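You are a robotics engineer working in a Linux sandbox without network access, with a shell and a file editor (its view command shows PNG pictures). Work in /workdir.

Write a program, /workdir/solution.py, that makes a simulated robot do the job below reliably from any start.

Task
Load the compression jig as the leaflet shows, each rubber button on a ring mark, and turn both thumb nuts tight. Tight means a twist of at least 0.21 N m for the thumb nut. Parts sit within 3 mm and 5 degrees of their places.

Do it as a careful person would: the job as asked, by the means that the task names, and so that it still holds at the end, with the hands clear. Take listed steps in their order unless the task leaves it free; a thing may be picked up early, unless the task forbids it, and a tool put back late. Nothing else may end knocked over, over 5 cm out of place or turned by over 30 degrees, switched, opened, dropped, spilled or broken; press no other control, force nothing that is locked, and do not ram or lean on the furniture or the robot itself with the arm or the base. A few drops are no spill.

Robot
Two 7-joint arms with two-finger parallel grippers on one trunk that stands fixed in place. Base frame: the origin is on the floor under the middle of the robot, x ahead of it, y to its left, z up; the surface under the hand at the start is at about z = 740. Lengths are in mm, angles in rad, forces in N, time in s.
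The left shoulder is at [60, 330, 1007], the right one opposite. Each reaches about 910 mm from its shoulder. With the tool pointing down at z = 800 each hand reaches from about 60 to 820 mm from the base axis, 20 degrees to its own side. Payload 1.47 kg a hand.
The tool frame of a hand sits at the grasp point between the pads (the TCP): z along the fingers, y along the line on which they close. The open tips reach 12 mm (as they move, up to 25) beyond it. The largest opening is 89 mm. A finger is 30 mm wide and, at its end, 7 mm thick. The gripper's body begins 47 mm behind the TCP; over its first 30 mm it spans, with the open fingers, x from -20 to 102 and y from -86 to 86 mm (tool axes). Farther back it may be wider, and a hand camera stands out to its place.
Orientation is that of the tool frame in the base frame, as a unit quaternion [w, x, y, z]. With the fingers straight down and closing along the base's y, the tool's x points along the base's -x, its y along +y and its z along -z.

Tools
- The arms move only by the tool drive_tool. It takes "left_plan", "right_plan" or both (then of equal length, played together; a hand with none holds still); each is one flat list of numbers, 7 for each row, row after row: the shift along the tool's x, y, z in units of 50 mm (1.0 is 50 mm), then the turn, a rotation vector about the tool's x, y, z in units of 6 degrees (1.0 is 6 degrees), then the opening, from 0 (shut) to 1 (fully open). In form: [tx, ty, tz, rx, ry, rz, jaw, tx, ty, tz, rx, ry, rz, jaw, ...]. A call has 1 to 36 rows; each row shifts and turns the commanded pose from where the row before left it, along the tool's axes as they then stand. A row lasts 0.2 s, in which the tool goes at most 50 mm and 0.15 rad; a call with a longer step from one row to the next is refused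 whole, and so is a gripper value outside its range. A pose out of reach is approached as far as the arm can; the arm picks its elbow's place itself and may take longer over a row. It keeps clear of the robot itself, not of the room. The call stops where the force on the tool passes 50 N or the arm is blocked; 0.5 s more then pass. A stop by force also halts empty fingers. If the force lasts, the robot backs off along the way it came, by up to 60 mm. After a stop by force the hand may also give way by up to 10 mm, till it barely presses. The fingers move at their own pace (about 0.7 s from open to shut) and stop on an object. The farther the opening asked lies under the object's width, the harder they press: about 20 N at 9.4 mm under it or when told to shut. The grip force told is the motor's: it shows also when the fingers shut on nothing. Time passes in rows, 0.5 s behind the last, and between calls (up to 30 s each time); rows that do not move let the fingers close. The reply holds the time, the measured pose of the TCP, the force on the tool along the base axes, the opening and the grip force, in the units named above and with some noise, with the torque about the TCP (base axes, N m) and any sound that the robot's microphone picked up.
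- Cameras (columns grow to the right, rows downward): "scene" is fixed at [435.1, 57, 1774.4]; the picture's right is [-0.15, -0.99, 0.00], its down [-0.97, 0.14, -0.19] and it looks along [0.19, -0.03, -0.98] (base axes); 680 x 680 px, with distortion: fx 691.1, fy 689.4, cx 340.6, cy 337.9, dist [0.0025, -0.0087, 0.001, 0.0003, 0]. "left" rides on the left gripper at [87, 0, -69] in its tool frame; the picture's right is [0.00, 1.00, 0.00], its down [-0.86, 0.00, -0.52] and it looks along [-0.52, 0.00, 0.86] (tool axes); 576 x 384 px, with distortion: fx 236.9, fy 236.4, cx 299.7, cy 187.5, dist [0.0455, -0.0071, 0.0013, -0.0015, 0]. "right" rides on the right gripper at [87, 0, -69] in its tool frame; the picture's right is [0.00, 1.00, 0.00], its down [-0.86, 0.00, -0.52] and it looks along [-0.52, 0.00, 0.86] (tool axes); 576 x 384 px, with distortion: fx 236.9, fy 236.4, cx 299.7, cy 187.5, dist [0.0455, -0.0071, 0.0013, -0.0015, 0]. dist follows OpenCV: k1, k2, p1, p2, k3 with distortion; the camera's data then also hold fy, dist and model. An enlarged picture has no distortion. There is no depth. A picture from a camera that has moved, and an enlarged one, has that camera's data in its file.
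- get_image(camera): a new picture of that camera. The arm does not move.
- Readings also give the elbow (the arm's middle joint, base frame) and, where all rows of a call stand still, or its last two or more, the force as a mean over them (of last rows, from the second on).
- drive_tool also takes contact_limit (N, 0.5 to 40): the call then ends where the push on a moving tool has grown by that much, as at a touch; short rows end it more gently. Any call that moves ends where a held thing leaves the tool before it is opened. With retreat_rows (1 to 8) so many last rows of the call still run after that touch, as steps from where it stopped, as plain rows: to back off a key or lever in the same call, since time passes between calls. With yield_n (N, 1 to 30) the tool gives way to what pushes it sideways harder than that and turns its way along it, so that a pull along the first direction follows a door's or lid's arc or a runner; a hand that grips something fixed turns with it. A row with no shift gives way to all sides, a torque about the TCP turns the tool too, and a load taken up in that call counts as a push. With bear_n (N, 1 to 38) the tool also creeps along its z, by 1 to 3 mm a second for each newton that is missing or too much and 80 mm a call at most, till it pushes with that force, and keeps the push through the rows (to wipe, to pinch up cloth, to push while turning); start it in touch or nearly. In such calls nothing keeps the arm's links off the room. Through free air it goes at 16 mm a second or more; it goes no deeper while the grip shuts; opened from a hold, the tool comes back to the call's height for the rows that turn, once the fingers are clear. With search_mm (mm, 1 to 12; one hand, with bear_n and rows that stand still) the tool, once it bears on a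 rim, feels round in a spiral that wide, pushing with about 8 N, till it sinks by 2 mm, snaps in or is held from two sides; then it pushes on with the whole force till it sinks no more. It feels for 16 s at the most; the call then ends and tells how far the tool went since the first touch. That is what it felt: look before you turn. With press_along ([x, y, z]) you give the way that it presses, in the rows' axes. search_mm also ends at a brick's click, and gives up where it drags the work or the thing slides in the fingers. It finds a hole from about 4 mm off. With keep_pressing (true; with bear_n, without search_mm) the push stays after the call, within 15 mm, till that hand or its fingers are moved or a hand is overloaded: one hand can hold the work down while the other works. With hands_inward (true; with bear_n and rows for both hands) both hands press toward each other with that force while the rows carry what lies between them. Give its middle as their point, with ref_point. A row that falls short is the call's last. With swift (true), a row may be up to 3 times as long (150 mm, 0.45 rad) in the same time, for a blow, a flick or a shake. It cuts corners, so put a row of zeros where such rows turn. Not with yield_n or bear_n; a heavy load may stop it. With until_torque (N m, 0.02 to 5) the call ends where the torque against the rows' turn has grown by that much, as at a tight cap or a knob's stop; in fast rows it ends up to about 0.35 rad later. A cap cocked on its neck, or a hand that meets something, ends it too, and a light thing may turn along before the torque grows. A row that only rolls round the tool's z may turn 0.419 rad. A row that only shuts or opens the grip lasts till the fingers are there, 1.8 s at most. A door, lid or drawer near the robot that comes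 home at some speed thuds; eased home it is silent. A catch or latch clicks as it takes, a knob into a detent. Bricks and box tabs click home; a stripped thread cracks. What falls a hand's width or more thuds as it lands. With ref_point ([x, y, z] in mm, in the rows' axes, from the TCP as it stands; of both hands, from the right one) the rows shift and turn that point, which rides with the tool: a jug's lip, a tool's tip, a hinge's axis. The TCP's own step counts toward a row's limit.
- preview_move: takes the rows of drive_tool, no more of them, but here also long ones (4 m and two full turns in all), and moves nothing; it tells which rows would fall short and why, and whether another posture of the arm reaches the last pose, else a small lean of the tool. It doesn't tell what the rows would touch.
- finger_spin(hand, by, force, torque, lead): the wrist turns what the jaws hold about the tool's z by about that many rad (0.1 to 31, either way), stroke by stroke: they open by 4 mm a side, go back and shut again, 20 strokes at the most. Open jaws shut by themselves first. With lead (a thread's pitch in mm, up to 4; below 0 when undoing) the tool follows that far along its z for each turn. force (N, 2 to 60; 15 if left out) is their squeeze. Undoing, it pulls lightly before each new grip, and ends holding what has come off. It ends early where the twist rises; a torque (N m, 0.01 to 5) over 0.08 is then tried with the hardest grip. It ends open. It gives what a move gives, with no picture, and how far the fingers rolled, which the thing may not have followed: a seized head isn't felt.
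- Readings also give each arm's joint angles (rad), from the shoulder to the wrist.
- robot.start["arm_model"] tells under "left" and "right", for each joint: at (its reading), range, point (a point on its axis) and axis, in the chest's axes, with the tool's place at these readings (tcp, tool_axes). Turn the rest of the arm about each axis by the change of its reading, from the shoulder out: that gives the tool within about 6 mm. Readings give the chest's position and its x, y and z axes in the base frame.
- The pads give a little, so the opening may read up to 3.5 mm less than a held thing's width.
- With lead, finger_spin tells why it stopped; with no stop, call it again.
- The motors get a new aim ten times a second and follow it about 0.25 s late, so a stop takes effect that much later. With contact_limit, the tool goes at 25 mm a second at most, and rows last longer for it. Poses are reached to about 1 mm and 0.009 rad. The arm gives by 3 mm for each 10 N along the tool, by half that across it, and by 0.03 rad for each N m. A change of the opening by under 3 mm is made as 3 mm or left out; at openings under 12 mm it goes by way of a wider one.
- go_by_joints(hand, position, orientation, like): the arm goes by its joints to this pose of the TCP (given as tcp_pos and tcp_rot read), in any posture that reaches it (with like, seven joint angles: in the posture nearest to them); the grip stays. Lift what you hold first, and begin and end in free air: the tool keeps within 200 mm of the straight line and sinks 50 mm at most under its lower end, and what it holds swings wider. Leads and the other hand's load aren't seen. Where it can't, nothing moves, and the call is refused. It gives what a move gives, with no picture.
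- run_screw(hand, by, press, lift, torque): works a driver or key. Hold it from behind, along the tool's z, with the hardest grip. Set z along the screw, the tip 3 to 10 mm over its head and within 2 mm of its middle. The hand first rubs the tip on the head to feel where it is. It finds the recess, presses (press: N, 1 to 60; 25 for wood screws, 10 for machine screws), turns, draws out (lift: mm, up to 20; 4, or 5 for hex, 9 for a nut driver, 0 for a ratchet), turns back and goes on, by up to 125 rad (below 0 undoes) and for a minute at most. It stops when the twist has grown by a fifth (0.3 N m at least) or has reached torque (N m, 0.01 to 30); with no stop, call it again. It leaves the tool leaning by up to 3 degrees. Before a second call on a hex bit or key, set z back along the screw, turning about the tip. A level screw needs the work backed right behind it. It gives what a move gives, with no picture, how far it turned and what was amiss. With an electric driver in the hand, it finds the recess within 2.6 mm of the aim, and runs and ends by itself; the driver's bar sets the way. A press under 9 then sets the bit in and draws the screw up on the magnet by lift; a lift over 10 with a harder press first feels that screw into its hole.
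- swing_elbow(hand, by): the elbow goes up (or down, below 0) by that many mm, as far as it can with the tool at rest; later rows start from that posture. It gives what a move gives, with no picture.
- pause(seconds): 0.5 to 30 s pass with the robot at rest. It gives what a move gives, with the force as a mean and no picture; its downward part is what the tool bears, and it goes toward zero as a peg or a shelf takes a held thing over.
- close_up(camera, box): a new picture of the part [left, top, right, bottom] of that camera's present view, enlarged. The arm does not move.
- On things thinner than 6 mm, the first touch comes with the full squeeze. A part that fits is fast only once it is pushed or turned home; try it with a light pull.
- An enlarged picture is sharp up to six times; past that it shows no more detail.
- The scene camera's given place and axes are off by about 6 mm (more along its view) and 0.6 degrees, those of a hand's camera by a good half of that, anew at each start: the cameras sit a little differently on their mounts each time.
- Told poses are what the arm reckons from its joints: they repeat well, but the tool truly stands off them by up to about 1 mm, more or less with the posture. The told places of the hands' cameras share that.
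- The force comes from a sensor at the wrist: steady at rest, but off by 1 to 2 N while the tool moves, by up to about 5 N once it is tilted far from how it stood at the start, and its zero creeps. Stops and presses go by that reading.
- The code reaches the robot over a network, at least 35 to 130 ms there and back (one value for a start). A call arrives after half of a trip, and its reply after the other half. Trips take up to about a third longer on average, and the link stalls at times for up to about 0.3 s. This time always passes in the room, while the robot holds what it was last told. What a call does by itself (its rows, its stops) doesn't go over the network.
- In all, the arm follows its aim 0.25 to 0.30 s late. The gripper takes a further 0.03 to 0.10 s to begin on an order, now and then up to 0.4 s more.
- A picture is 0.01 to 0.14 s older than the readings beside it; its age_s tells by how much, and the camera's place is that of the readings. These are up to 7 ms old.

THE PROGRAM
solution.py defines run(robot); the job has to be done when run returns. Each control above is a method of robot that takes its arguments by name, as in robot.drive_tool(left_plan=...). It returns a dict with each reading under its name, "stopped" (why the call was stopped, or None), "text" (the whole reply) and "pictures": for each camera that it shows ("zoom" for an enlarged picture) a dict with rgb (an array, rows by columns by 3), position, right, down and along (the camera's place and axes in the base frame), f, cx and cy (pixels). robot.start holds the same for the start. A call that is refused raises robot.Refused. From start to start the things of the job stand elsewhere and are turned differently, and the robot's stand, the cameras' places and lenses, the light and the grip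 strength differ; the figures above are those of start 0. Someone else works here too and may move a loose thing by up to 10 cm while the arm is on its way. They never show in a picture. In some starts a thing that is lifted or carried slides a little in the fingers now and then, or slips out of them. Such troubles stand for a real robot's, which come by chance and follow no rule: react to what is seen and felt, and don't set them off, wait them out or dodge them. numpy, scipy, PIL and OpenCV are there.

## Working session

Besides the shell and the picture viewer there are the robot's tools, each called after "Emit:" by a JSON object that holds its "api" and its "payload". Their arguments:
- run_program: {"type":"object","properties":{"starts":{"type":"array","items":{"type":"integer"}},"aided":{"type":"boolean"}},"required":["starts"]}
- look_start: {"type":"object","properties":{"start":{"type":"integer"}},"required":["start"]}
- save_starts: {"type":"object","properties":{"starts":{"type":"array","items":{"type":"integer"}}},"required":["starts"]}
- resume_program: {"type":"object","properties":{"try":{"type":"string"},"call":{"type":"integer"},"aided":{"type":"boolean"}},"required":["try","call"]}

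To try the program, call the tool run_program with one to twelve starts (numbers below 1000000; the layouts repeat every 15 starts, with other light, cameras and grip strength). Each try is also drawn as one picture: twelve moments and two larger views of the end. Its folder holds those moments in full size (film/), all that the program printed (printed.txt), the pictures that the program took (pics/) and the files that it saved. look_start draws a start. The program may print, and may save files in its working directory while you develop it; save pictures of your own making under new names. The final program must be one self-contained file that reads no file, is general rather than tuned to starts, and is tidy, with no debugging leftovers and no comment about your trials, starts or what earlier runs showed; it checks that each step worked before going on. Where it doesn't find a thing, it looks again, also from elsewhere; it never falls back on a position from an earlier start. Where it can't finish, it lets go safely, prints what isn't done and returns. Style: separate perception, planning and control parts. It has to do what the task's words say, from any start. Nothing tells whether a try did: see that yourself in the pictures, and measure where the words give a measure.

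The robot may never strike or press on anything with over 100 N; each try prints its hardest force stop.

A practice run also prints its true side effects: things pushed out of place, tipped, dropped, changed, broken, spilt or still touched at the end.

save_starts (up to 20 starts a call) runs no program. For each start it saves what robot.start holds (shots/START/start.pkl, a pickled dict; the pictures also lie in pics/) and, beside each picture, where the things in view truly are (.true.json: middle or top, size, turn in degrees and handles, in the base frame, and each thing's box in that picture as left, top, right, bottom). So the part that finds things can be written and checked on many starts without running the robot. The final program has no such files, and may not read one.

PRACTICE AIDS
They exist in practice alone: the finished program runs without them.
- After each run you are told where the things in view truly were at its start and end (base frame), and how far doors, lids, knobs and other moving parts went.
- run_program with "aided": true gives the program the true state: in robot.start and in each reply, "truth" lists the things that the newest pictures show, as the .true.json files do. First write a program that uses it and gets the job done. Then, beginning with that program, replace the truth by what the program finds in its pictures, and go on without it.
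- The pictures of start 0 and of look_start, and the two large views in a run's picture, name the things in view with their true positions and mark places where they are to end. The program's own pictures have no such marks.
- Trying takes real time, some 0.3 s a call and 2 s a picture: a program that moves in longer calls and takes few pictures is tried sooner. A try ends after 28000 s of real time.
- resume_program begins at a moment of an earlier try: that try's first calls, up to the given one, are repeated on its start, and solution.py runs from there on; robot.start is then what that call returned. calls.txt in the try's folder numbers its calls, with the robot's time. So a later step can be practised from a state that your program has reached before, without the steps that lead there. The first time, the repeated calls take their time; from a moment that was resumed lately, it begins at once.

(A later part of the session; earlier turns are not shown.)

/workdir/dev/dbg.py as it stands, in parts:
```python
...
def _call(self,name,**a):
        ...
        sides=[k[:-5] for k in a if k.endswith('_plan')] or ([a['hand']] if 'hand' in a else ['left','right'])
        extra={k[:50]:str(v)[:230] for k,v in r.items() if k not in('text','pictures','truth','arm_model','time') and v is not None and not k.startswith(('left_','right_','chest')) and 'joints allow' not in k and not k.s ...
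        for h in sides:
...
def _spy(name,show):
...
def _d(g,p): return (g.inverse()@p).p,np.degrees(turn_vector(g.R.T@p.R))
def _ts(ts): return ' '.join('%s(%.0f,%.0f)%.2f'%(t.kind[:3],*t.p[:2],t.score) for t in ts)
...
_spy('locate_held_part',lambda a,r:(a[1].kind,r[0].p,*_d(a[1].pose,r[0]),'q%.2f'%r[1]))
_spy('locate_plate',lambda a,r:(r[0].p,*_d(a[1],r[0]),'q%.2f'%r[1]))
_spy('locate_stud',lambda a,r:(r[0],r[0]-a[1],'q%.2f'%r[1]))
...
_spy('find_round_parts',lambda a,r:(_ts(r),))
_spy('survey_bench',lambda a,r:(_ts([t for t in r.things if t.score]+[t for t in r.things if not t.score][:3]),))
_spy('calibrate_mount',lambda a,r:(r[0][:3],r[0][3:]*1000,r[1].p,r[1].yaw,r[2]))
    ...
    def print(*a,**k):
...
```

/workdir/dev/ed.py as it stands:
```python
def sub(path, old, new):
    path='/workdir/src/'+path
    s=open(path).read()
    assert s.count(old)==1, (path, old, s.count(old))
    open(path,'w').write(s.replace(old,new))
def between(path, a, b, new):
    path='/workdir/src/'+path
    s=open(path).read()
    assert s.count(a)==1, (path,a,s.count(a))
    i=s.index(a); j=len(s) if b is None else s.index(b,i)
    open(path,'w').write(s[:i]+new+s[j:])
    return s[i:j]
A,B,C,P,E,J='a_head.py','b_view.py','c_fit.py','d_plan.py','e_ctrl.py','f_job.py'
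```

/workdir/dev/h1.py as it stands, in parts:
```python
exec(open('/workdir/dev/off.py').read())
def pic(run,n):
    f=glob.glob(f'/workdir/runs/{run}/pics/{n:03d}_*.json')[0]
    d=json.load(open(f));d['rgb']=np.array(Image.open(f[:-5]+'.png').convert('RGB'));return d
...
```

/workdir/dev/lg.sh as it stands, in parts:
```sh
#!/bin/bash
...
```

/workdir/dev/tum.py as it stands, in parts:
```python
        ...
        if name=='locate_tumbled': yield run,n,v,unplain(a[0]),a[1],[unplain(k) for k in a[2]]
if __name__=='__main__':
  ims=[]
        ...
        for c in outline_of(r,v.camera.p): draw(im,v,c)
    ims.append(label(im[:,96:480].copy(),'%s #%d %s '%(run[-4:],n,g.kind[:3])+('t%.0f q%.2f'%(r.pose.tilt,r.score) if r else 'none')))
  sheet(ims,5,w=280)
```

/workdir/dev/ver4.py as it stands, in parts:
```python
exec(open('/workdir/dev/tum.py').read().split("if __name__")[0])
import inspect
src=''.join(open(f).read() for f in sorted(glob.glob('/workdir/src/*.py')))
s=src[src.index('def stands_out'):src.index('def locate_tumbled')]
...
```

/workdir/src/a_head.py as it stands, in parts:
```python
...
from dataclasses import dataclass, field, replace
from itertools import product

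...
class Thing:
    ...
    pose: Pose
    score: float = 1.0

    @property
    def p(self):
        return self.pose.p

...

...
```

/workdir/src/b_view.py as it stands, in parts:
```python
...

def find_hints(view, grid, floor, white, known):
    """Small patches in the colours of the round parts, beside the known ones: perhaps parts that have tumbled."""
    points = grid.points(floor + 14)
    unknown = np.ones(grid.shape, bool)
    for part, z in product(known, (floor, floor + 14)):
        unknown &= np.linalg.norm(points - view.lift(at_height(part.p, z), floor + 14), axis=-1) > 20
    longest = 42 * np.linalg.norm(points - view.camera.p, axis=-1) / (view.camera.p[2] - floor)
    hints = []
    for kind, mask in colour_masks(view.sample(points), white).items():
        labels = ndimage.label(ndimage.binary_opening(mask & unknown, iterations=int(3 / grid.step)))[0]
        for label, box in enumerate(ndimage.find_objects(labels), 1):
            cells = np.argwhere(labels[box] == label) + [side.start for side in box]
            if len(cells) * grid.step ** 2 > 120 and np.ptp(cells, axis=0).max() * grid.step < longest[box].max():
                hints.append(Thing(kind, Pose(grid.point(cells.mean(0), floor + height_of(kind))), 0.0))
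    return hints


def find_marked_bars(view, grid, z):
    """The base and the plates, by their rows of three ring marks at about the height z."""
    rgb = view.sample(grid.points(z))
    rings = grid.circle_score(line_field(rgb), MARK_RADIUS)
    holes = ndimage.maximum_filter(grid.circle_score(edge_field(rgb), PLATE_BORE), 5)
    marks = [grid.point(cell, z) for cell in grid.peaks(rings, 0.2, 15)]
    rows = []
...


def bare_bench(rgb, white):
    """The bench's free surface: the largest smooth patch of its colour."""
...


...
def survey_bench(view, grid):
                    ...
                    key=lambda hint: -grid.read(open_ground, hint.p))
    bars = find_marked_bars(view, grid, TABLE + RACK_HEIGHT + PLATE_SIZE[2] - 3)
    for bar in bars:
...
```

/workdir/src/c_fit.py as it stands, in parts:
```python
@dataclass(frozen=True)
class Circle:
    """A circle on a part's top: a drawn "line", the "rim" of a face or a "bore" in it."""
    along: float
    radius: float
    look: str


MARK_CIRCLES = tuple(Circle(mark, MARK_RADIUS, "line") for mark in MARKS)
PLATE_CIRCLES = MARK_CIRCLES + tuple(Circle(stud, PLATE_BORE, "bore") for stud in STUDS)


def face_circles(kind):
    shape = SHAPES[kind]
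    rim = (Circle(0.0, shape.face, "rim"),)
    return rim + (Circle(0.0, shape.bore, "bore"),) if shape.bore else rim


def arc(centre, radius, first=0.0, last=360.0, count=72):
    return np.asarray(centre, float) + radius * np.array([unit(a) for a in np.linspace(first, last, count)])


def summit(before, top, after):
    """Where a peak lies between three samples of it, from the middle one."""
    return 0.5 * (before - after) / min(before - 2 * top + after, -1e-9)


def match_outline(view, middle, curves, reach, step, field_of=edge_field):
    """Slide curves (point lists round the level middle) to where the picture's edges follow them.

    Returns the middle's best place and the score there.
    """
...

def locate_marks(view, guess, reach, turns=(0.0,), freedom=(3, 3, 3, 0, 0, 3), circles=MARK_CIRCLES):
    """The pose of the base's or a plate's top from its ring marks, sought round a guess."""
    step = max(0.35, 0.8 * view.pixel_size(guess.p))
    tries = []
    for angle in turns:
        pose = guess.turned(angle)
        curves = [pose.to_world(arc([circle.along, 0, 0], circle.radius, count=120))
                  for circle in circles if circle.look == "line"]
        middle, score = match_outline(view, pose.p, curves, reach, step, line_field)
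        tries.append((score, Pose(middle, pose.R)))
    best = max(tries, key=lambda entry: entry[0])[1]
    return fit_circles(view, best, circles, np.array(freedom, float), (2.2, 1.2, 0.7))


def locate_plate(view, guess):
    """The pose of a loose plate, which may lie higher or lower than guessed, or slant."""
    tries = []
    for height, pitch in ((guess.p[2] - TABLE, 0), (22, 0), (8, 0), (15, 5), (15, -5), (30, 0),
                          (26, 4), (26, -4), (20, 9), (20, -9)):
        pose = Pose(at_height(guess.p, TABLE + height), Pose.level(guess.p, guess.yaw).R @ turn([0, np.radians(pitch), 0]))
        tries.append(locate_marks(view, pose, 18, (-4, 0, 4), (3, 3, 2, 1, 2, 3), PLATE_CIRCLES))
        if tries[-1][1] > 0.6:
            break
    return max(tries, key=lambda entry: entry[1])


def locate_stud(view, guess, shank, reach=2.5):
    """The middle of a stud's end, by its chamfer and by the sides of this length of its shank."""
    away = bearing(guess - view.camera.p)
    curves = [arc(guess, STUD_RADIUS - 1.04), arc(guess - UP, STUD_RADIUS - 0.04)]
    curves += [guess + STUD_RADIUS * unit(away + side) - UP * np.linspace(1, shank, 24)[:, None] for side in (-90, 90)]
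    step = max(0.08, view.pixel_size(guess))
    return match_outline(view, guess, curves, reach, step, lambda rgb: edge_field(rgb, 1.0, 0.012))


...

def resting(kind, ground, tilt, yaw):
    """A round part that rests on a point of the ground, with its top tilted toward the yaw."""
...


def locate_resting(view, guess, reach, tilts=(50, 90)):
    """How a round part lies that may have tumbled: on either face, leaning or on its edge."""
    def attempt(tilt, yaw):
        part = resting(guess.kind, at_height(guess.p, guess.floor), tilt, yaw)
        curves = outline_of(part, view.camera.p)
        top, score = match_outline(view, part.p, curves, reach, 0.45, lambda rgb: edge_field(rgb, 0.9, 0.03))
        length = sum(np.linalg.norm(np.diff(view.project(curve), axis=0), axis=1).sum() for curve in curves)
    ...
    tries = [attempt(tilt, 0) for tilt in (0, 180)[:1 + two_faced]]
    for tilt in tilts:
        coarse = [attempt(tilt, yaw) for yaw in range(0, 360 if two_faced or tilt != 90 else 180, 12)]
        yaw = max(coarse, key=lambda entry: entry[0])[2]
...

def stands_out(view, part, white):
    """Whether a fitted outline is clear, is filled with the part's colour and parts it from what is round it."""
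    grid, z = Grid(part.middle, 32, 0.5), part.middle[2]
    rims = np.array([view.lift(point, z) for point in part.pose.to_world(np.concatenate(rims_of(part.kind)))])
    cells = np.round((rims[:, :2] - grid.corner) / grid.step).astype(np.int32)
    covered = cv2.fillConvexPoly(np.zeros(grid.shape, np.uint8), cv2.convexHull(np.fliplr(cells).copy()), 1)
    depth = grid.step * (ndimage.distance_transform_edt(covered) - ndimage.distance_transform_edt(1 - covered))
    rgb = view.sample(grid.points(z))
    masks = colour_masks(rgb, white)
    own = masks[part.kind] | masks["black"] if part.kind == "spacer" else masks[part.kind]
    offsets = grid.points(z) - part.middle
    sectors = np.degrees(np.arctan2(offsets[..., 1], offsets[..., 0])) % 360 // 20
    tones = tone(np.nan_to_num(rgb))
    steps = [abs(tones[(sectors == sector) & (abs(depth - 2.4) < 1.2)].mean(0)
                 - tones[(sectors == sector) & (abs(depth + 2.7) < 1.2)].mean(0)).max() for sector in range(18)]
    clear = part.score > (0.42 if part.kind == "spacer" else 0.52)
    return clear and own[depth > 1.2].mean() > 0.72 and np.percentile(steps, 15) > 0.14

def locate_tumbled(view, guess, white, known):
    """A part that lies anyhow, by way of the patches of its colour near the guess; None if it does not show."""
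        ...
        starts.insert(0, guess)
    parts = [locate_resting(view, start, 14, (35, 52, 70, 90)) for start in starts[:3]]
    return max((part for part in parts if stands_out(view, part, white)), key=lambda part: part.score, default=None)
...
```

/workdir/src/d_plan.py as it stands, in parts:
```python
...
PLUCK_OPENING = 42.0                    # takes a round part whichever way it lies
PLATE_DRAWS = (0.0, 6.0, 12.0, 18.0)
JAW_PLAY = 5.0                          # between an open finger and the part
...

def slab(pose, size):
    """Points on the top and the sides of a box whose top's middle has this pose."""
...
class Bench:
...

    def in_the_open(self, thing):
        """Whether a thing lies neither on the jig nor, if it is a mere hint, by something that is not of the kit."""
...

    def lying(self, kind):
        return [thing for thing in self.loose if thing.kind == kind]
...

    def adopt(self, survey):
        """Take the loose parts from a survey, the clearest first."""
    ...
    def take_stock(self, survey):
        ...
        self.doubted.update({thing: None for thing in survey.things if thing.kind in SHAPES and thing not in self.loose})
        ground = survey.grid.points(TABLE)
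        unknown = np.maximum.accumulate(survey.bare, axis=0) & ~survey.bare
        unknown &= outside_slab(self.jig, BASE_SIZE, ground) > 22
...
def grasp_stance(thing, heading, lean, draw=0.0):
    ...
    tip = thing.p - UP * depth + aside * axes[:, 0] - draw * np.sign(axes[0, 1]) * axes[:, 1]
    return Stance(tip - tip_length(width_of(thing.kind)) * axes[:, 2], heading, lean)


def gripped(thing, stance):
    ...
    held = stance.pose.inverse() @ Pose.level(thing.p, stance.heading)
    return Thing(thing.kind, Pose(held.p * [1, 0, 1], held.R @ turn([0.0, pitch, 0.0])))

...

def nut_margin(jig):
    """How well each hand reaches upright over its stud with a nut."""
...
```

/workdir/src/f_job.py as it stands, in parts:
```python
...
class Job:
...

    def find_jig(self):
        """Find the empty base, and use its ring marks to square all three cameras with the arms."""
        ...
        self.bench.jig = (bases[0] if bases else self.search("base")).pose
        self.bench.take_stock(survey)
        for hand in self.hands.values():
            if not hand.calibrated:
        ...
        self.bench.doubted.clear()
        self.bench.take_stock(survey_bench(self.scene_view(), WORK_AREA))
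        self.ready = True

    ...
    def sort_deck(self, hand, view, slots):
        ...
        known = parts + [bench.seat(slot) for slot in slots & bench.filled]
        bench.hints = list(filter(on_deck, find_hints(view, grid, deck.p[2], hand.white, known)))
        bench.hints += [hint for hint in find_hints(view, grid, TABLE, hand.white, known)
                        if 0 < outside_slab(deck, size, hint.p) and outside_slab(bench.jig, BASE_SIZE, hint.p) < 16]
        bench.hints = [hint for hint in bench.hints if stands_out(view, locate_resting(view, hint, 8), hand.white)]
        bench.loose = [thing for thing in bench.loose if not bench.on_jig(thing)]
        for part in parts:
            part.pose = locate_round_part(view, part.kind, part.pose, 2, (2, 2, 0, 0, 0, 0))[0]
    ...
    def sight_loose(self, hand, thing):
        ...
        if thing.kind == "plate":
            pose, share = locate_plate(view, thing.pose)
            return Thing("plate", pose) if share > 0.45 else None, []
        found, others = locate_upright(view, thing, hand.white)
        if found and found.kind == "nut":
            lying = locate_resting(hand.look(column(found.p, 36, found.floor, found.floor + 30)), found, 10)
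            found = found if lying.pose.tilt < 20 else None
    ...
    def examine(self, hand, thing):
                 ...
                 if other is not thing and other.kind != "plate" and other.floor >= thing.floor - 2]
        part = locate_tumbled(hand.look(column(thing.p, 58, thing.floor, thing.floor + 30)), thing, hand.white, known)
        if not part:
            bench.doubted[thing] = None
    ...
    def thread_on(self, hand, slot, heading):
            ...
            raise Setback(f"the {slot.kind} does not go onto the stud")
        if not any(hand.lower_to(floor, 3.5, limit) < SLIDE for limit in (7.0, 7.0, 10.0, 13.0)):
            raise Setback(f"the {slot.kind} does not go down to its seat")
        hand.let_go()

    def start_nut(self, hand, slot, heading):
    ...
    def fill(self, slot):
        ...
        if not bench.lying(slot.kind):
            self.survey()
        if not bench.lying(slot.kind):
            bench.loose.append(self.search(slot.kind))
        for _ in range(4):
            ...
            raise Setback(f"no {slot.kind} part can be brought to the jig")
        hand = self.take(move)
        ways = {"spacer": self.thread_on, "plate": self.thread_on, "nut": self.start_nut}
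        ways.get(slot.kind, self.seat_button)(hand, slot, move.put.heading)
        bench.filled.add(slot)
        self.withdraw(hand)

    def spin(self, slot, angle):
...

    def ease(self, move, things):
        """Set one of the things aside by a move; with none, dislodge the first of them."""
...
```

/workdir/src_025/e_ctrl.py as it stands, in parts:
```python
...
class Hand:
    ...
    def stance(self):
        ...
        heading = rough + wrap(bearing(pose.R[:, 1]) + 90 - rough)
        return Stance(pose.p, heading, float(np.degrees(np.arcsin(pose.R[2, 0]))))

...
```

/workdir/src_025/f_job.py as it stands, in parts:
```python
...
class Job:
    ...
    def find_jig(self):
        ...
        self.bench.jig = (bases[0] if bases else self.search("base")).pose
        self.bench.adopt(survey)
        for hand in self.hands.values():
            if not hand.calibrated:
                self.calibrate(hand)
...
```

```bash
cd /workdir; sh dev/lg.sh 035_start4044 50 57 150; cat > dev/ver5.py <<'EOF'
exec(open('/workdir/dev/tum.py').read().split("if __name__")[0])
src=''.join(open(f).read() for f in sorted(glob.glob('/workdir/src/*.py')))
s=src[src.index('def stands_out'):src.index('def locate_tumbled')]
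s=s[:s.index('    clear =')]+"    return round(own[depth>1.2].mean(),2),np.percentile(steps,[5,15,30])\n"
exec(s.replace('stands_out','st'))
for run,n,v,g,white,known in cases(['035_start4044','035_start4045']):
    if n not in(345,454,300,563,491,736,255): continue
    for tl in (35,52,70,90):
        r=locate_resting(v,g,14,(tl,))
        print(n,'t%.0f q%.2f'%(r.pose.tilt,r.score),r.middle[:2],*st(v,r,white))
EOF
python dev/ver5.py; grep -h "hardest" runs/03*/printed.txt | head -3; grep -l "passed its limit" runs/*/log.txt
```

```text
 #50 r n4 [674.1 20.7 794.8] F [0.7, 0.1, 0.0] w 23.6 27.6 
 #51 r n7 [728.5 39. 874.9] F [0.2, 0.4, -0.1] w 23.6 27.5 
 #52 swing r n0 [728.4 39. 875. ] F [0.2, 0.5, 0.0] w 23.6 28.0 {'hand': 'right', 'by': 200.0} {'right hand out of reach, approached as far as the ': 
 #53 look r f798
 = held_part spacer [733.42 41.72 852.51] [-0.21 -0.07 0. ] q0.56
 = stud [758.79 57.52 829.5 ] [-0.33 0.67 0. ] q0.72
 #54 r n8 [754.6 54.7 871.8] F [0.2, 0.7, -0.1] w 23.6 27.8 
 #55 r n3 [754. 55.4 867.6] F [0.3, 0.1, -0.2] w 23.6 27.4 
 #56 r n9 [754.1 55.3 854.9] F [0.3, 0.5, 0.0] w 23.6 27.9 cl5.0 
 #57 r n20 [754. 55.1 788.6] F [0.1, 0.3, -0.1] w 23.6 27.7 cl7.0 STOP20 the force on the tool pas
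345 t0 q0.29 [658.53   4.6 ] 0.67 [0.03 0.06 0.12]
345 t0 q0.29 [658.53   4.6 ] 0.67 [0.03 0.06 0.12]
345 t70 q0.32 [673.33   4.31] 0.9 [0.06 0.1  0.15]
345 t90 q0.50 [661.57   4.13] 0.83 [0.1  0.11 0.23]
454 t35 q0.26 [663.14 -11.27] 1.0 [0.1  0.11 0.14]
454 t52 q0.29 [661.95 -10.98] 1.0 [0.12 0.15 0.17]
454 t70 q0.26 [661.78 -10.28] 1.0 [0.1  0.13 0.19]
454 t90 q0.46 [661.62   4.53] 1.0 [0.05 0.1  0.17]
491 t35 q0.18 [608.28 135.9 ] 0.3 [0.02 0.03 0.05]
491 t52 q0.21 [595.52 135.34] 0.84 [0.02 0.05 0.08]
491 t70 q0.32 [593.44 128.81] 0.97 [0.05 0.14 0.23]
491 t90 q0.42 [591.53 128.76] 1.0 [0.11 0.23 0.27]
255 t0 q0.26 [712.78 -63.34] 0.66 [0.03 0.04 0.07]
255 t0 q0.26 [712.78 -63.34] 0.66 [0.03 0.04 0.07]
255 t70 q0.27 [711.99 -62.37] 0.59 [0.02 0.04 0.05]
255 t90 q0.57 [715.9  -63.53] 0.99 [0.28 0.47 0.54]
300 t35 q0.31 [667.35 -82.25] 0.77 [0.1  0.1  0.13]
300 t52 q0.31 [667.63 -82.25] 0.84 [0.13 0.13 0.16]
300 t70 q0.27 [667.47 -81.92] 0.94 [0.24 0.29 0.32]
300 t90 q0.45 [661.42 -72.37] 0.01 [0.02 0.03 0.04]
563 t35 q0.40 [ 538.11 -120.06] 0.88 [0.11 0.12 0.24]
563 t52 q0.41 [ 539.9 -121.5] 0.97 [0.23 0.26 0.3 ]
563 t0 q0.34 [ 538.78 -120.9 ] 0.95 [0.14 0.21 0.27]
563 t90 q0.44 [ 528.86 -112.11] 0.03 [0.03 0.04 0.07]
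736 t35 q0.13 [776.65 382.59] 0.31 [0.01 0.01 0.01]
736 t52 q0.19 [770.85 370.55] 0.8 [0.03 0.04 0.06]
736 t70 q0.23 [769.32 364.56] 0.7 [0.03 0.05 0.08]
736 t90 q0.67 [784.52 366.29] 0.99 [0.04 0.2  0.49]
runs/025_start4011/log.txt
runs/035_start4044/log.txt
```

```bash
cd /workdir; cat > /tmp/p3.py <<'EOF'
exec(open('/workdir/dev/ed.py').read())
sub(C,'def resting(kind','''def silhouette_of(thing, view):
    """A round part's outer contour, anticlockwise, as the view shows it at the height of the part's middle."""
    rims = thing.pose.to_world(np.concatenate(rims_of(thing.kind)))
    rims = np.array([view.lift(point, thing.middle[2]) for point in rims])
    corners = cv2.convexHull(rims[:, :2].astype(np.float32), returnPoints=False)[:, 0]
    hull = rims[[*corners, corners[0]]]
    lengths = np.cumsum(np.linalg.norm(np.diff(hull, axis=0, prepend=hull[:1]), axis=1))
    return np.column_stack([np.interp(np.arange(0.0, lengths[-1], 0.6), lengths, axis) for axis in hull.T])


def resting(kind''')
sub(C,'''        curves = outline_of(part, view.camera.p)
        top, score''','''        curves = [silhouette_of(part, view)] if guess.kind == "spacer" and tilt else outline_of(part, view.camera.p)
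        top, score''')
between(C,'def stands_out(','def locate_tumbled(','''def stands_out(view, part, white):
    """Whether a fitted outline is filled with the part's colour and is sharp on all four sides."""
    contour = silhouette_of(part, view)
    normals = np.cross(np.gradient(contour, axis=0), UP)
    normals /= np.linalg.norm(normals, axis=1)[:, None]
    across = tone(view.sample(contour[:, None] + normals[:, None] * np.linspace(-2.0, 2.0, 11)[:, None]))
    across = ndimage.uniform_filter1d(np.nan_to_num(across), 5, axis=0, mode="wrap")
    steps = abs(across[:, 3:] - across[:, :-3]).max((1, 2))
    sides = np.round([(bearing(normal) - bearing(part.pose.R[:, 2])) / 90 for normal in normals]) % 4
    inside = part.middle + (contour - part.middle)[:, None] * np.linspace(0.6, 0.85, 4)[:, None]
    masks = colour_masks(view.sample(inside), white)
    own = masks[part.kind] | masks["black"] if part.kind == "spacer" else masks[part.kind]
    return own.mean(), min(steps[sides == side].mean() for side in range(4))


''')
EOF
python /tmp/p3.py; cat > dev/ver6.py <<'EOF'
exec(open('/workdir/dev/tum.py').read().split("if __name__")[0])
TRUE={'4029':(30,53),'4024':(20,),'4034':(33,),'4011':(17,),'4044':(345,454),'4045':(133,153,175,198,255,276,300,563)}
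ims=[]
def one(run,n,v,g,white,starts,true):
    out=[]
    for s in starts[:3]:
        r=locate_resting(v,s,14,(35,52,70,90));out.append((r,stands_out(v,r,white)))
    if not out: return
    r,st=max(out,key=lambda e:e[0].score*(e[1][0]>.6))
    print('T' if true else 'f',run[-4:],n,g.kind,'t%.0f q%.2f own %.2f step %.2f'%(r.pose.tilt,r.score,*st))
    if true:
        im=img(v);draw(im,v,silhouette_of(r,v));u=v.project(r.middle).astype(int)
        ims.append(label(im[max(u[1]-70,0):u[1]+70,max(u[0]-70,0):u[0]+70].copy(),'%d t%.0f'%(n,r.pose.tilt)))
for run,n,v,g,white,known in cases(['032_start4029','031_start4024','033_start4034','034_start4011','035_start4044','035_start4045']):
    if run[:3]=='033' and n>170: continue
    hints=find_hints(v,Grid(g.p,70,0.7),g.floor,white,known)
    starts=[g]*(g.kind=='spacer')+sorted((h for h in hints if h.among([g],40)),key=lambda h:apart(h.p,g.p))
    one(run,n,v,g,white,starts,n in TRUE[run[-4:]])
for run in ['029_start4022','029_start4034']:
  for n,v in load(run).items():
    for name,a in v.args:
        if name=='locate_resting':
            g=unplain(a[0]);one(run,n,v,g,v.white if v.white is not None else bench_colour(v,g.p),[g],True)
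sheet(ims,10,w=140)
EOF
python dev/ver6.py 2>&1 | sort -s -k1,1 | awk '$1=="T" || substr($6,2)+0>0.4'
```

```text
T 4029 30 spacer t90 q0.78 own 0.89 step 0.41
T 4029 53 spacer t90 q0.66 own 1.00 step 0.28
T 4024 20 spacer t0 q0.78 own 1.00 step 0.53
T 4034 33 red t52 q0.76 own 1.00 step 0.58
T 4011 17 red t52 q0.82 own 1.00 step 0.86
T 4044 345 spacer t90 q0.60 own 0.90 step 0.42
T 4044 454 spacer t90 q0.56 own 1.00 step 0.42
T 4045 133 spacer t0 q0.73 own 1.00 step 0.33
T 4045 153 spacer t0 q0.71 own 0.82 step 0.32
T 4045 175 spacer t0 q0.71 own 1.00 step 0.32
T 4045 198 spacer t0 q0.74 own 1.00 step 0.33
T 4045 255 spacer t90 q0.74 own 0.98 step 0.39
T 4045 276 spacer t90 q0.70 own 0.99 step 0.38
T 4045 300 spacer t90 q0.67 own 1.00 step 0.29
T 4045 563 spacer t90 q0.68 own 1.00 step 0.35
T 4022 30 nut t0 q0.71 own 1.00 step 0.48
T 4022 60 nut t70 q0.32 own 0.48 step 0.01
T 4022 68 nut t0 q0.70 own 1.00 step 0.47
T 4022 115 spacer t90 q0.68 own 0.99 step 0.32
T 4022 201 black t90 q0.61 own 1.00 step 0.75
T 4034 30 nut t0 q0.69 own 1.00 step 0.45
T 4034 60 nut t180 q0.71 own 1.00 step 0.40
T 4034 90 nut t0 q0.71 own 1.00 step 0.46
T 4034 103 nut t0 q0.72 own 1.00 step 0.48
T 4034 127 nut t90 q0.67 own 0.94 step 0.61
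T 4034 141 nut t0 q0.68 own 1.00 step 0.45
T 4034 177 spacer t90 q0.71 own 0.89 step 0.32
T 4034 227 red t90 q0.77 own 1.00 step 1.12
T 4034 276 black t90 q0.74 own 1.00 step 0.95
f 4029 66 spacer t90 q0.53 own 0.79 step 0.11
f 4029 76 spacer t90 q0.48 own 0.81 step 0.14
f 4029 86 spacer t90 q0.52 own 1.00 step 0.07
f 4029 126 spacer t90 q0.50 own 0.94 step 0.08
f 4034 20 red t90 q0.45 own 0.90 step 0.04
f 4034 131 red t90 q0.46 own 0.90 step 0.04
f 4034 168 red t90 q0.43 own 0.91 step 0.04
f 4044 417 spacer t90 q0.51 own 0.00 step 0.04
f 4044 491 spacer t90 q0.52 own 1.00 step 0.09
f 4044 550 spacer t90 q0.45 own 1.00 step 0.05
f 4045 596 spacer t90 q0.45 own 0.05 step 0.21
f 4045 606 spacer t90 q0.49 own 0.00 step 0.03
f 4045 630 spacer t90 q0.44 own 0.00 step 0.05
f 4045 736 spacer t90 q0.55 own 0.94 step 0.06
```

```bash
cd /workdir; cat > /tmp/p4.py <<'EOF'
exec(open('/workdir/dev/ed.py').read())
sub(C,'''    return own.mean(), min(steps[sides == side].mean() for side in range(4))
''','''    return part.score > 0.45 and own.mean() > 0.72 and min(steps[sides == side].mean() for side in range(4)) > 0.18
''')
# ---- hints
between(B,'def find_hints(','def find_marked_bars(','''def find_hints(view, grid, floor, white, known):
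    """Small patches in the colours of the round parts, beside the known ones: perhaps parts that have tumbled."""
    points = grid.points(floor + 14)
    unknown = np.ones(grid.shape, bool)
    for part, z in product(known, (floor, floor + 14)):
        unknown &= np.linalg.norm(points - view.lift(at_height(part.p, z), floor + 14), axis=-1) > 17
    longest = 42 * np.linalg.norm(points - view.camera.p, axis=-1) / (view.camera.p[2] - floor)
    rgb = view.sample(points)
    masks = colour_masks(rgb, white)
    steel = masks.pop("spacer") | masks["black"]
    shades = [("spacer", steel & ((rgb / white).mean(-1) < shade)) for shade in (0.34, 0.42, 0.52, 0.67)]
    hints = []
    for kind, mask in [*masks.items(), *shades]:
        labels = ndimage.label(ndimage.binary_opening(mask & unknown, iterations=int(3 / grid.step)))[0]
        for label, box in enumerate(ndimage.find_objects(labels), 1):
            cells = np.argwhere(labels[box] == label) + [side.start for side in box]
            hint = Thing(kind, Pose(grid.point(cells.mean(0), floor + height_of(kind))), 0.0)
            if len(cells) * grid.step ** 2 > 110 and np.ptp(cells, axis=0).max() * grid.step < longest[box].max():
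                hints += [] if hint.among(hints, 12.0) else [hint]
    return hints


''')
between(B,'def find_marked_bars(','def bare_bench(','''def spanned(grid, score, least, span, z):
    """Level poses midway between any two peaks of a score that lie a span apart."""
    peaks = [grid.point(cell, z) for cell in grid.peaks(score, least, 15)]
    return [Pose.level((first + last) / 2, bearing(last - first) % 180)
            for first, last in combinations(peaks, 2) if abs(apart(first, last) - span) < 4]


def find_bars(view, grid, z):
    """The base and the plates at about the height z: by their rows of ring marks, or else by holes and edges."""
    rgb = view.sample(grid.points(z))
    edges = edge_field(rgb)
    rings, holes = grid.circle_score(line_field(rgb), MARK_RADIUS), grid.circle_score(edges, PLATE_BORE)
    near_holes = ndimage.maximum_filter(holes, 5)
    bars = []
    for pose in spanned(grid, rings, 0.2, 2 * MARKS[2], z):
        score = min(grid.read(rings, pose.along(mark)) for mark in MARKS)
        bored = min(grid.read(near_holes, pose.along(stud)) for stud in STUDS)
        bars.append(Thing("plate" if bored > 0.45 else "base", pose, float(score)))
    sides = [[[(x, side * (PLATE_SIZE[1] / 2 + y), 0) for x in range(-80, 81, 4)] for y in (-2, -1, 0, 1, 2)]
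             for side in (-1, 1)]
    for pose in spanned(grid, holes, 0.45, 2 * STUDS[1], z):
        straight = -np.real(grid.read(edges, pose.to_world(sides)) * np.exp(-2j * np.radians(pose.yaw)))
        bars.append(Thing("plate", pose, 0.4 * float(straight.max(1).mean(1).min())))
    found = []
    for bar in sorted(bars, key=lambda thing: -thing.score):
        if bar.score > 0.2 and all(apart(bar.p, other.p) > 44 for other in found):
            found.append(bar)
    return found


''')
sub(B,'bars = find_marked_bars(','bars = find_bars(')
sub(A,'from itertools import product','from itertools import combinations, product')
sub(A,'''    score: float = 1.0

    @property
    def p(self):''','''    score: float = 1.0
    blank: bool = False                 # a plate with its unmarked side up

    @property
    def p(self):''')
sub(C,'''PLATE_CIRCLES = MARK_CIRCLES + tuple(Circle(stud, PLATE_BORE, "bore") for stud in STUDS)''',
'''HOLE_CIRCLES = tuple(Circle(stud, PLATE_BORE, "bore") for stud in STUDS)
PLATE_CIRCLES = MARK_CIRCLES + HOLE_CIRCLES''')
between(C,'def locate_marks(','def locate_stud(','''def locate_marks(view, guess, reach, turns=(0.0,), freedom=(3, 3, 3, 0, 0, 3), circles=MARK_CIRCLES):
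    """The pose of the base's or a plate's top from its ring marks, or else its holes, sought round a guess."""
    step = max(0.35, 0.8 * view.pixel_size(guess.p))
    lines = [circle for circle in circles if circle.look == "line"]
    tries = []
    for angle in turns:
        pose = guess.turned(angle)
        curves = [pose.to_world(arc([circle.along, 0, 0], circle.radius, count=120)) for circle in lines or circles]
        middle, score = match_outline(view, pose.p, curves, reach, step, line_field if lines else edge_field)
        tries.append((score, Pose(middle, pose.R)))
    best = max(tries, key=lambda entry: entry[0])[1]
    return fit_circles(view, best, circles, np.array(freedom, float), (2.2, 1.2, 0.7))


def locate_plate(view, guess):
    """A loose plate, or None. It may lie higher or lower than guessed, slant, or have its blank side up."""
    ways = ((guess.p[2] - TABLE, 0), (22, 0), (8, 0), (15, 5), (15, -5), (30, 0), (26, 4), (26, -4), (20, 9), (20, -9))
    for circles, least in ((PLATE_CIRCLES, 0.45), (HOLE_CIRCLES, 0.65)):
        tries = []
        for height, pitch in ways:
            level = Pose.level(at_height(guess.p, TABLE + height), guess.yaw)
            pose = level @ Pose(np.zeros(3), turn([0, np.radians(pitch), 0]))
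            tries.append(locate_marks(view, pose, 18, (-4, -2, 0, 2, 4), (3, 3, 2, 1, 2, 3), circles))
            if tries[-1][1] > least + 0.15:
                break
        pose, share = max(tries, key=lambda entry: entry[1])
        if share > least:
            return Thing("plate", pose, share, blank=circles is HOLE_CIRCLES)
    return None


''')
sub(J,'''            pose, share = locate_plate(view, thing.pose)
            return Thing("plate", pose) if share > 0.45 else None, []
''','''            return locate_plate(view, thing.pose), []
''')
# ---- handover
sub(P,'''PLATE_DRAWS =''','''OFF_CENTRE = 20.0                       # leaves room on a plate for the other hand
MEETING = np.array([580.0, 0.0, 950.0])  # where a plate passes from hand to hand
PLATE_DRAWS =''')
sub(P,'''    return Thing(thing.kind, Pose(held.p * [1, 0, 1], held.R @ turn([0.0, pitch, 0.0])))''',
'''    return replace(thing, pose=Pose(held.p * [1, 0, 1], held.R @ turn([0.0, pitch, 0.0])))''')
sub(P,'''    return Stance(tip - tip_length(width_of(thing.kind)) * axes[:, 2], heading, lean)

''','''    tip -= OFF_CENTRE * thing.blank * unit(heading)
    return Stance(tip - tip_length(width_of(thing.kind)) * axes[:, 2], heading, lean)

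''')
sub(P,'''def nut_margin(jig):''','''def plan_handover(side, held, lean):
    """Where a hand offers a blank plate on end, where the other takes it by the marked side, and how it then holds it.

    The plate will be level again once the taker is back at this lean.
    """
    level = carrying(held, MEETING, -90.0 if side == "left" else 90.0)
    offer = replace(level, lean=90 + (level.lean + lean) / 2)
    plate = Thing("plate", Pose.level(MEETING))
    taken = gripped(plate, grasp_stance(plate, 0.0, lean).shifted(OFF_CENTRE * unit(0)))
    marked = offer.pose @ held.pose @ Pose(-UP * PLATE_SIZE[2], np.diag([1.0, -1.0, -1.0]))
    return offer, Stance((marked @ taken.pose.inverse()).p, -offer.heading, offer.lean), taken


def nut_margin(jig):''')
sub(E,'float(np.degrees(np.arcsin(pose.R[2, 0])))','float(np.degrees(np.arctan2(pose.R[2, 0], -pose.R[2, 2])))')
sub(J,'''        hand = self.take(move)
        ways = {"spacer": self.thread_on, "plate": self.thread_on, "nut": self.start_nut}
        ways.get(slot.kind, self.seat_button)(hand, slot, move.put.heading)
''','''        hand = self.take(move)
        if hand.held.blank:
            hand, move = self.turn_over(hand, move.goal)
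        ways = {"spacer": self.thread_on, "plate": self.thread_on, "nut": self.start_nut}
        ways.get(slot.kind, self.seat_button)(hand, slot, move.put.heading)
''')
sub(J,'''    def ease(self, move, things):''','''    def turn_over(self, giver, seat):
        """Pass a plate that lies blank side up to the other hand, face to face; returns that hand and its move."""
        taker = self.hands["right" if giver.side == "left" else "left"]
        move = plan_move(self.bench, seat, [seat], [taker.side])
        if not move:
            raise Setback("the other hand can't bring the plate to the jig")
        offer, take, taken = plan_handover(giver.side, giver.held, move.lean)
        self.travel(giver, replace(offer, lean=giver.stance.lean))
        giver.follow([offer])
        taker.opening = open_for("plate", 8.0)
        self.move_to(taker, drawn_back(take)[-1])
        taker.follow(drawn_back(take)[::-1], 20.0)
        taker.feel_to(take.p, 4.0, 5.0)
        taker.set_opening(0.0)
        if taker.grips(width_of("plate")):
            giver.let_go()
            taker.held, leaver, keeper, lean = taken, giver, taker, move.lean
        else:
            taker.set_opening(WIDE_OPEN)
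            leaver, keeper, lean = taker, giver, move.lean
        leaver.follow(drawn_back(leaver.stance), 20.0)
        self.park(leaver)
        keeper.follow([replace(keeper.stance, lean=lean)])
        if keeper is giver:
            raise Setback("the other hand did not get hold of the plate")
        return taker, move

    def ease(self, move, things):''')
sub(P,'''def nut_margin(jig):''','''def drawn_back(stance):
    """The way out of a handover: straight back, then farther away and upright."""
    back = stance.shifted(-50 * stance.pose.R[:, 2])
    return [back, back.shifted(-60 * unit(stance.heading)), replace(back, lean=0.0).shifted(-150 * unit(stance.heading))]


def nut_margin(jig):''')
# ---- gentler last stretch
sub(J,'''        if not any(hand.lower_to(floor, 3.5, limit) < SLIDE for limit in (7.0, 7.0, 10.0, 13.0)):
            raise Setback(f"the {slot.kind} does not go down to its seat")
        hand.let_go()
''','''        if not any(hand.lower_to(floor + SLIDE, 3.5, limit) < 2.0 for limit in (7.0, 7.0, 10.0, 13.0)):
            raise Setback(f"the {slot.kind} does not go down to its seat")
        hand.lower_to(floor, 1.2, 5.0)
        hand.let_go()
''')
EOF
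python /tmp/p4.py; grep -B3 "passed its limit" runs/025_start4011/log.txt | cut -c1-230; grep -n "def scene_view" -A32 src/f_job.py | head -5
```

```text
    = locate_stud [758.98  57.57 829.5 ] [-0.52  0.34  0.  ] q0.61
  #52 drive l t92 n8 [754.4  59.  866. ] F [0.1, -0.1, -0.1] T [0.02, 0.04, 0.01] w 22.8 27.7 j4,7 -0.168 -0.089  
  #53 drive l t94 n8 [754.3  58.8 859.7] F [-0.1, 0.1, 0.0] T [0.02, 0.01, 0.0] w 22.8 27.6 j4,7 -0.164 -0.091 {'contact_limit': 4.0} {'stopped': "stopped in row 6 (left hand): the force on the tool changed by as much as was asked
  #54 drive l t104 n2 [749.4  59.8 786.8] F [1.2, -0.1, 2.3] T [0.05, 0.18, -0.01] w 22.8 28.2 j4,7 -0.122 -0.108 {'bear_n': 5.0, 'search_mm': 4.0, 'press_along': [-0.46848955988434327, 0.004998449240127656, 0.8834548928975199]} {
  #55 drive l t105 n8 [748.9  58.9 786.8] F [-0.9, -0.1, 2.7] T [0.05, 0.02, 0.03] w 22.8 27.4 j4,7 -0.122 -0.108  {'stopped': 'stopped in row 1 (left hand): the force on the tool passed its limit at 50 N (the readings are from af
--
  #391 drive l t720 n2 [715.8  68.2 854.6] F [1.6, 0.3, 3.5] T [-0.16, 0.11, 0.01] w 28.4 27.9 j4,7 -0.15 0.009 {'bear_n': 5.0, 'search_mm': 4.0, 'press_along': [-0.001973790227736557, 0.00032829776607382896, 0.9999979981843533]} 
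  #392 drive l t721 n4 [713.8  68.  854.7] F [5.5, -2.4, -15.3] T [-0.12, -0.08, 0.02] w 28.4 27.9 j4,7 -0.152 0.016  {'stops so far': '2, the hardest at 50 N'}
!! Setback: the left hand did not get to its place
  #393 drive l t724 n10 [648.7   7.1 841. ] F [-4.4, 3.7, -0.6] T [-0.4, 0.08, -0.04] w 28.1 28.4 j4,7 -0.131 0.101  {'stopped': 'stopped in row 10 (left hand): the force on the tool passed its limit at 60 N (the readings are from
!! Setback: the left hand did not get to its place
  #394 drive l t725 n5 [649.   7. 841.] F [-6.5, 4.5, 1.1] T [-0.34, 0.06, -0.02] w 28.1 27.7 j4,7 -0.126 0.105  {'stopped': 'stopped in row 4 (left hand): the force on the tool passed its limit at 57 N (the readings are from afte
!! Setback: the left hand did not get to its place
  #395 drive l t726 n5 [649.5   7.  841.2] F [-4.5, 3.7, -0.3] T [-0.43, 0.02, -0.18] w 28.1 28.3 j4,7 -0.119 0.108  {'stopped': 'stopped in row 4 (left hand): the force on the tool passed its limit at 70 N (the readings are from 
!! Setback: the left hand did not get to its place
  #396 drive l t728 n5 [649.9   6.9 841.1] F [-5.5, 3.9, 2.2] T [-0.35, 0.06, -0.1] w 28.1 27.7 j4,7 -0.11 0.108  {'stopped': 'stopped in row 4 (left hand): the force on the tool passed its limit at 75 N (the readings are from aft
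!! Setback: the left hand did not get to its place
  #397 drive l t729 n5 [650.    6.9 841. ] F [-4.1, 4.3, 1.1] T [-0.46, 0.08, -0.04] w 28.1 27.4 j4,7 -0.103 0.115  {'stopped': 'stopped in row 4 (left hand): the force on the tool passed its limit at 73 N (the readings are from a
!! Setback: the left hand did not get to its place
  #398 drive l t730 n5 [650.1   6.6 840.9] F [-6.5, 5.8, 3.1] T [-0.35, 0.11, -0.03] w 28.1 28.1 j4,7 -0.099 0.117  {'stopped': 'stopped in row 4 (left hand): the force on the tool passed its limit at 58 N (the readings are from a
!! Setback: the left hand did not get to its place
  #399 drive l t731 n5 [650.1   6.6 840.6] F [-0.5, 1.2, -3.8] T [-0.15, -0.25, 0.1] w 28.1 27.9 j4,7 -0.094 0.119  {'stopped': 'stopped in row 4 (left hand): the force on the tool passed its limit at 69 N (the readings are from a
!! Setback: the left hand did not get to its place
  #400 drive l t733 n5 [650.1   6.6 840.9] F [-6.2, 5.1, 2.9] T [-0.34, 0.09, -0.07] w 28.1 27.5 j4,7 -0.087 0.124  {'stopped': 'stopped in row 4 (left hand): the force on the tool passed its limit at 70 N (the readings are from a
!! Setback: the left hand did not get to its place
  #401 drive l t734 n5 [650.2   6.5 841. ] F [-6.9, 5.1, 4.7] T [-0.29, 0.03, -0.07] w 28.1 28.1 j4,7 -0.08 0.126  {'stopped': 'stopped in row 4 (left hand): the force on the tool passed its limit at 76 N (the readings are from af
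!! Setback: the left hand did not get to its place
  #402 drive l t735 n5 [650.8   6.6 842.7] F [-3.5, 4.0, 5.8] T [-0.04, 0.19, -0.05] w 28.1 27.8 j4,7 -0.079 0.138  {'stopped': 'stopped in row 4 (left hand): the force on the tool passed its limit at 74 N (the readings are from a
  #403 drive l t736 n5 [651.8   6.  841.1] F [-4.0, 5.3, 5.6] T [-0.11, 0.2, -0.19] w 28.1 28.0 j4,7 -0.065 0.129  {'stopped': 'stopped in row 4 (left hand): the force on the tool passed its limit at 77 N (the readings are from af
  #404 drive l t738 n5 [651.9   6.  841. ] F [-4.6, 5.9, 5.3] T [-0.43, 0.1, -0.1] w 28.1 28.0 j4,7 -0.063 0.138  {'stopped': 'stopped in row 4 (left hand): the force on the tool passed its limit at 73 N (the readings are from aft
57:    def scene_view(self):
58-        self.park_both()
59-        whole = View(self.link.lenses["scene"], self.scene_mount)
60-        length, width = WORK_AREA.half
61-        middle = at_height(WORK_AREA.middle, TABLE)
```

```bash
cd /workdir; cat > /tmp/p5.py <<'EOF'
exec(open('/workdir/dev/ed.py').read())
between(B,'@dataclass\nclass Survey:',None,'''@dataclass
class Survey:
    """What one look at the bench shows; the things and the hints come with the clearest first."""
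    grid: Grid
    white: np.ndarray
    bare: np.ndarray
    things: list
    hints: list


def survey_bench(view, grid):
    """The base, the plates and the round parts on the bench."""
    rgb = view.sample(grid.points(TABLE))
    white = bench_colour(view, grid.middle, grid.half)
    bare = bare_bench(rgb, white)
    open_ground = grid.band_mean(bare, 22, 44)

    def openness(thing):
        return grid.read(open_ground, thing.p)

    parts = [part for part in find_round_parts(view, grid, TABLE, white) if openness(part) > 0.12]
    hints = [hint for hint in find_hints(view, grid, TABLE, white, parts) if openness(hint) > 0.15]
    bars = find_bars(view, grid, TABLE + RACK_HEIGHT + PLATE_SIZE[2] - 3)
    for bar in bars:
        z = TABLE + (BASE_SIZE[2] if bar.kind == "base" else RACK_HEIGHT + PLATE_SIZE[2])
        bar.pose = Pose(view.lift(bar.p, z), bar.pose.R)
    things = sorted(parts + bars, key=lambda thing: thing.score, reverse=True)
    return Survey(grid, white, bare, things, sorted(hints, key=openness, reverse=True))


''')
sub(C,'def locate_resting(view, guess, reach, tilts=(50, 90)):','def locate_resting(view, guess, reach):')
sub(C,'    for tilt in tilts:\n','    for tilt in (35, 52, 70, 90):\n')
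sub(C,'locate_resting(view, start, 14, (35, 52, 70, 90))','locate_resting(view, start, 14)')
sub(C,'def locate_tumbled(','''def confirm_hint(view, hint, white):
    """A hint, moved to the part's true place, if the view does show a part there; else None."""
    part = locate_resting(view, hint, 12)
    return replace(part.upright(hint.floor), score=0.0) if stands_out(view, part, white) else None


def locate_tumbled(''')
between(P,'    def in_the_open(','    def lying(','')
between(P,'    def adopt(','        ground = survey.grid.points(TABLE)\n        unknown','''    def lacks(self, kind):
        return len(self.lying(kind)) < self.wanting(kind)

    def adopt(self, survey):
        """Take the loose parts from a survey, the clearest first."""
        self.survey = survey
        seen = [thing for thing in survey.things if not self.on_jig(thing)]
        things = [thing for thing in self.strays() if thing.score]
        things += sorted(filter(None, map(self.amended, seen)), key=lambda thing: -thing.score)
        things += [hint for hint in filter(None, map(self.amended, self.hints)) if not hint.among(things, 20.0)]
        self.loose = [thing for kind in KIT
                      for thing in [thing for thing in things if thing.kind == kind][:self.wanting(kind)]]

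    def take_stock(self):
        """On the untouched bench, what the survey shows beside the kit is foreign, and is taken to be tall."""
        survey = self.survey
        surplus = [thing for thing in survey.things if thing.kind in SHAPES and thing not in self.loose]
        self.doubted.update(dict.fromkeys(surplus))
''')
between(J,'    def scene_view(self):','    def find_jig(self):','''    def scene_close_up(self, points):
        return self.link.close_up("scene", View(self.link.lenses["scene"], self.scene_mount), points)

    def scene_view(self):
        self.park_both()
        length, width = WORK_AREA.half
        halves = [[at_height(WORK_AREA.middle, TABLE) + (x, y, 0) for x in (-length, length) for y in ends]
                  for ends in ((-width, 15), (-15, width))]
        return Mosaic([self.scene_close_up(corners) for corners in halves], self.scene_mount)

    def survey(self):
        """See what lies loose on the bench; where parts are lacking, follow up the hints of them."""
        bench = self.bench
        survey = survey_bench(self.scene_view(), WORK_AREA)
        bench.adopt(survey)
        for hint in survey.hints:
            if bench.lacks(hint.kind) and not bench.on_jig(hint) and bench.amended(hint):
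                view = View(self.scene_close_up(surroundings(hint)), self.scene_mount)
                part = confirm_hint(view, hint, survey.white)
                if not part:
                    bench.doubted[hint] = None
                elif not part.among(bench.loose, 10.0) and bench.amended(part):
                    bench.loose.append(part)

    def search(self, kind):
        """Look for a thing that the scene camera does not show, with the hands' cameras."""
        bench, doubtful = self.bench, []

        def fits(thing):
            return thing.kind == kind and (kind == "base" or not bench.on_jig(thing))

        for place in LOOKOUTS:
            hand = self.hands["left" if place[1] > 0 else "right"]
            hand.opening = WIDE_OPEN
            heading = outward(hand.side, place) + 25 * self.variation
            self.travel(hand, camera_stance(hand.side, place, heading, 22, 280, 12))
            survey = survey_bench(hand.look(), Grid(place, 190))
            for thing in filter(fits, survey.things):
                if not thing.among(bench.doubted, 15.0):
                    return thing
                doubtful.append(thing)
            for hint in list(filter(fits, survey.hints))[:6]:
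                if part := confirm_hint(hand.look(surroundings(hint)), hint, survey.white):
                    return part
        if not doubtful:
            raise Setback(f"no {kind} part is in sight")
        return max(doubtful, key=lambda thing: thing.score - sum(thing.among([other], 15.0) for other in bench.doubted))

''')
sub(J,'''        self.bench.take_stock(survey)
        for hand''','''        self.bench.adopt(survey)
        self.bench.take_stock()
        for hand''')
sub(J,'''        self.bench.take_stock(survey_bench(self.scene_view(), WORK_AREA))
''','''        self.survey()
        self.bench.take_stock()
''')
sub(J,'''        bench.hints = list(filter(on_deck, find_hints(view, grid, deck.p[2], hand.white, known)))
        bench.hints += [hint for hint in find_hints(view, grid, TABLE, hand.white, known)
                        if 0 < outside_slab(deck, size, hint.p) and outside_slab(bench.jig, BASE_SIZE, hint.p) < 16]
        bench.hints = [hint for hint in bench.hints if stands_out(view, locate_resting(view, hint, 8), hand.white)]
''','''        hints = list(filter(on_deck, find_hints(view, grid, deck.p[2], hand.white, known)))
        hints += [hint for hint in find_hints(view, grid, TABLE, hand.white, known)
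                  if 0 < outside_slab(deck, size, hint.p) and outside_slab(bench.jig, BASE_SIZE, hint.p) < 22]
        confirmed = filter(None, (confirm_hint(view, hint, hand.white) for hint in hints if bench.wanting(hint.kind)))
        bench.hints = [hint for hint in confirmed if not hint.among(known, 10.0)]
''')
sub(J,'hand.look(column(found.p, 36, found.floor, found.floor + 30))','hand.look(surroundings(found))')
sub(J,'''        part = locate_tumbled(hand.look(column(thing.p, 58, thing.floor, thing.floor + 30)), thing, hand.white, known)
''','''        part = locate_tumbled(hand.look(surroundings(thing, 58.0)), thing, hand.white, known)
''')
sub(P,'''def slab(pose, size):''','''def surroundings(thing, radius=36.0):
    """Points round a small part, to frame an enlarged picture of it."""
    return column(thing.p, radius, thing.floor, thing.floor + 30)


def slab(pose, size):''')
EOF
python /tmp/p5.py
python - <<'EOF'
import re
s=open('/workdir/dev/dbg.py').read()
s=s.replace("_ts([t for t in r.things if t.score]+[t for t in r.things if not t.score][:3]),","_ts(r.things),'| %d hints'%len(r.hints),_ts(r.hints[:3])")
s=s.replace("_spy('locate_plate',lambda a,r:(r[0].p,*_d(a[1],r[0]),'q%.2f'%r[1]))","_spy('locate_plate',lambda a,r:(r.p,*_d(a[1],r.pose),'q%.2f'%r.score,r.blank) if r else (None,))\n_spy('confirm_hint',lambda a,r:(_ts([a[1]]),r and r.p))")
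s=s.replace("not k.startswith('stopped in')","not k.startswith(('stopped in','stops so','right hand out','left hand out'))")
open('/workdir/dev/dbg.py','w').write(s)
EOF
cat > dev/sv.py <<'EOF'
exec(open('/workdir/dev/h1.py').read())
for a in sys.argv[1:]:
    run,n=a.split(':');n=int(n)
    fs=sorted(int(f.split('/')[-1].split('_')[0]) for f in glob.glob(f'/workdir/runs/{run}/pics/*_*.json'))
    k=[m for m in fs if m>=n and m+1 in fs and json.load(open(glob.glob(f'/workdir/runs/{run}/pics/{m:03d}_*.json')[0]))['position'][2]>1400][0]
    t=time.time();s=survey_bench(scene(run,k),WORK_AREA)
    f=lambda ts:' '.join('%s(%.0f,%.0f,%d)%.2f'%(t.kind[:3],*t.p[:2],t.pose.yaw,t.score) for t in ts)
    print(a,k,'%.1fs'%(time.time()-t),f([t for t in s.things if t.kind in('plate','base','spacer')]),'|',len(s.hints),' '.join('%s(%.0f,%.0f)'%(t.kind[:3],*t.p[:2]) for t in s.hints[:9]))
EOF
python dev/sv.py 035_start4043:497 035_start4044:330 035_start4045:560 035_start4040:1 035_start4041:1; grep -n "scene" runs/035_start4043/calls.txt | head -3; tail -2 runs/035_start4043/calls.txt
```

```text
035_start4043:497 553 1.8s  | 9 spa(923,-179) bla(818,368) spa(479,185) spa(809,369) bla(478,186) spa(771,-54) spa(685,245) spa(749,68) spa(474,13)
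035_start4044:330 359 1.8s pla(555,205,93)0.78 pla(638,190,93)0.75 bas(722,9,89)0.35 bas(465,144,89)0.21 | 13 red(574,-454) spa(472,221) spa(475,176) spa(876,373) bla(875,373) spa(530,141) spa(663,-3) bla(663,-4) nut(594,257)
035_start4045:560 619 1.8s pla(605,199,99)0.71 spa(670,-74,0)0.64 bas(465,276,89)0.20 | 13 spa(542,-112) red(585,-452) spa(588,289) spa(908,381) spa(894,381) spa(850,380) spa(567,255) spa(644,380) spa(484,-321)
035_start4040:1 4 2.1s spa(614,10,0)0.86 spa(523,6,0)0.85 spa(555,74,0)0.85 spa(674,11,0)0.79 spa(661,-64,0)0.79 bas(760,-10,89)0.78 spa(670,77,0)0.76 pla(731,224,78)0.63 pla(651,240,78)0.59 pla(572,256,78)0.53 | 18 spa(930,-332) bla(908,375) spa(914,374) spa(519,375) spa(771,284) spa(930,6) spa(716,131) red(573,-455) spa(745,147)
035_start4041:1 4 2.0s spa(630,64,0)0.83 spa(552,111,0)0.82 spa(674,-8,0)0.81 spa(692,87,0)0.79 spa(601,-119,0)0.78 bas(758,-17,89)0.76 pla(781,214,83)0.75 pla(702,224,82)0.74 spa(588,-33,0)0.73 pla(622,234,82)0.72 bas(748,259,172)0.20 | 11 spa(931,-412) red(575,-459) spa(729,-446) spa(813,235) bla(883,369) spa(882,369) spa(888,58) spa(483,355) spa(733,153)
917 1632.3 s get_image
918 1636.0 s drive_tool
```

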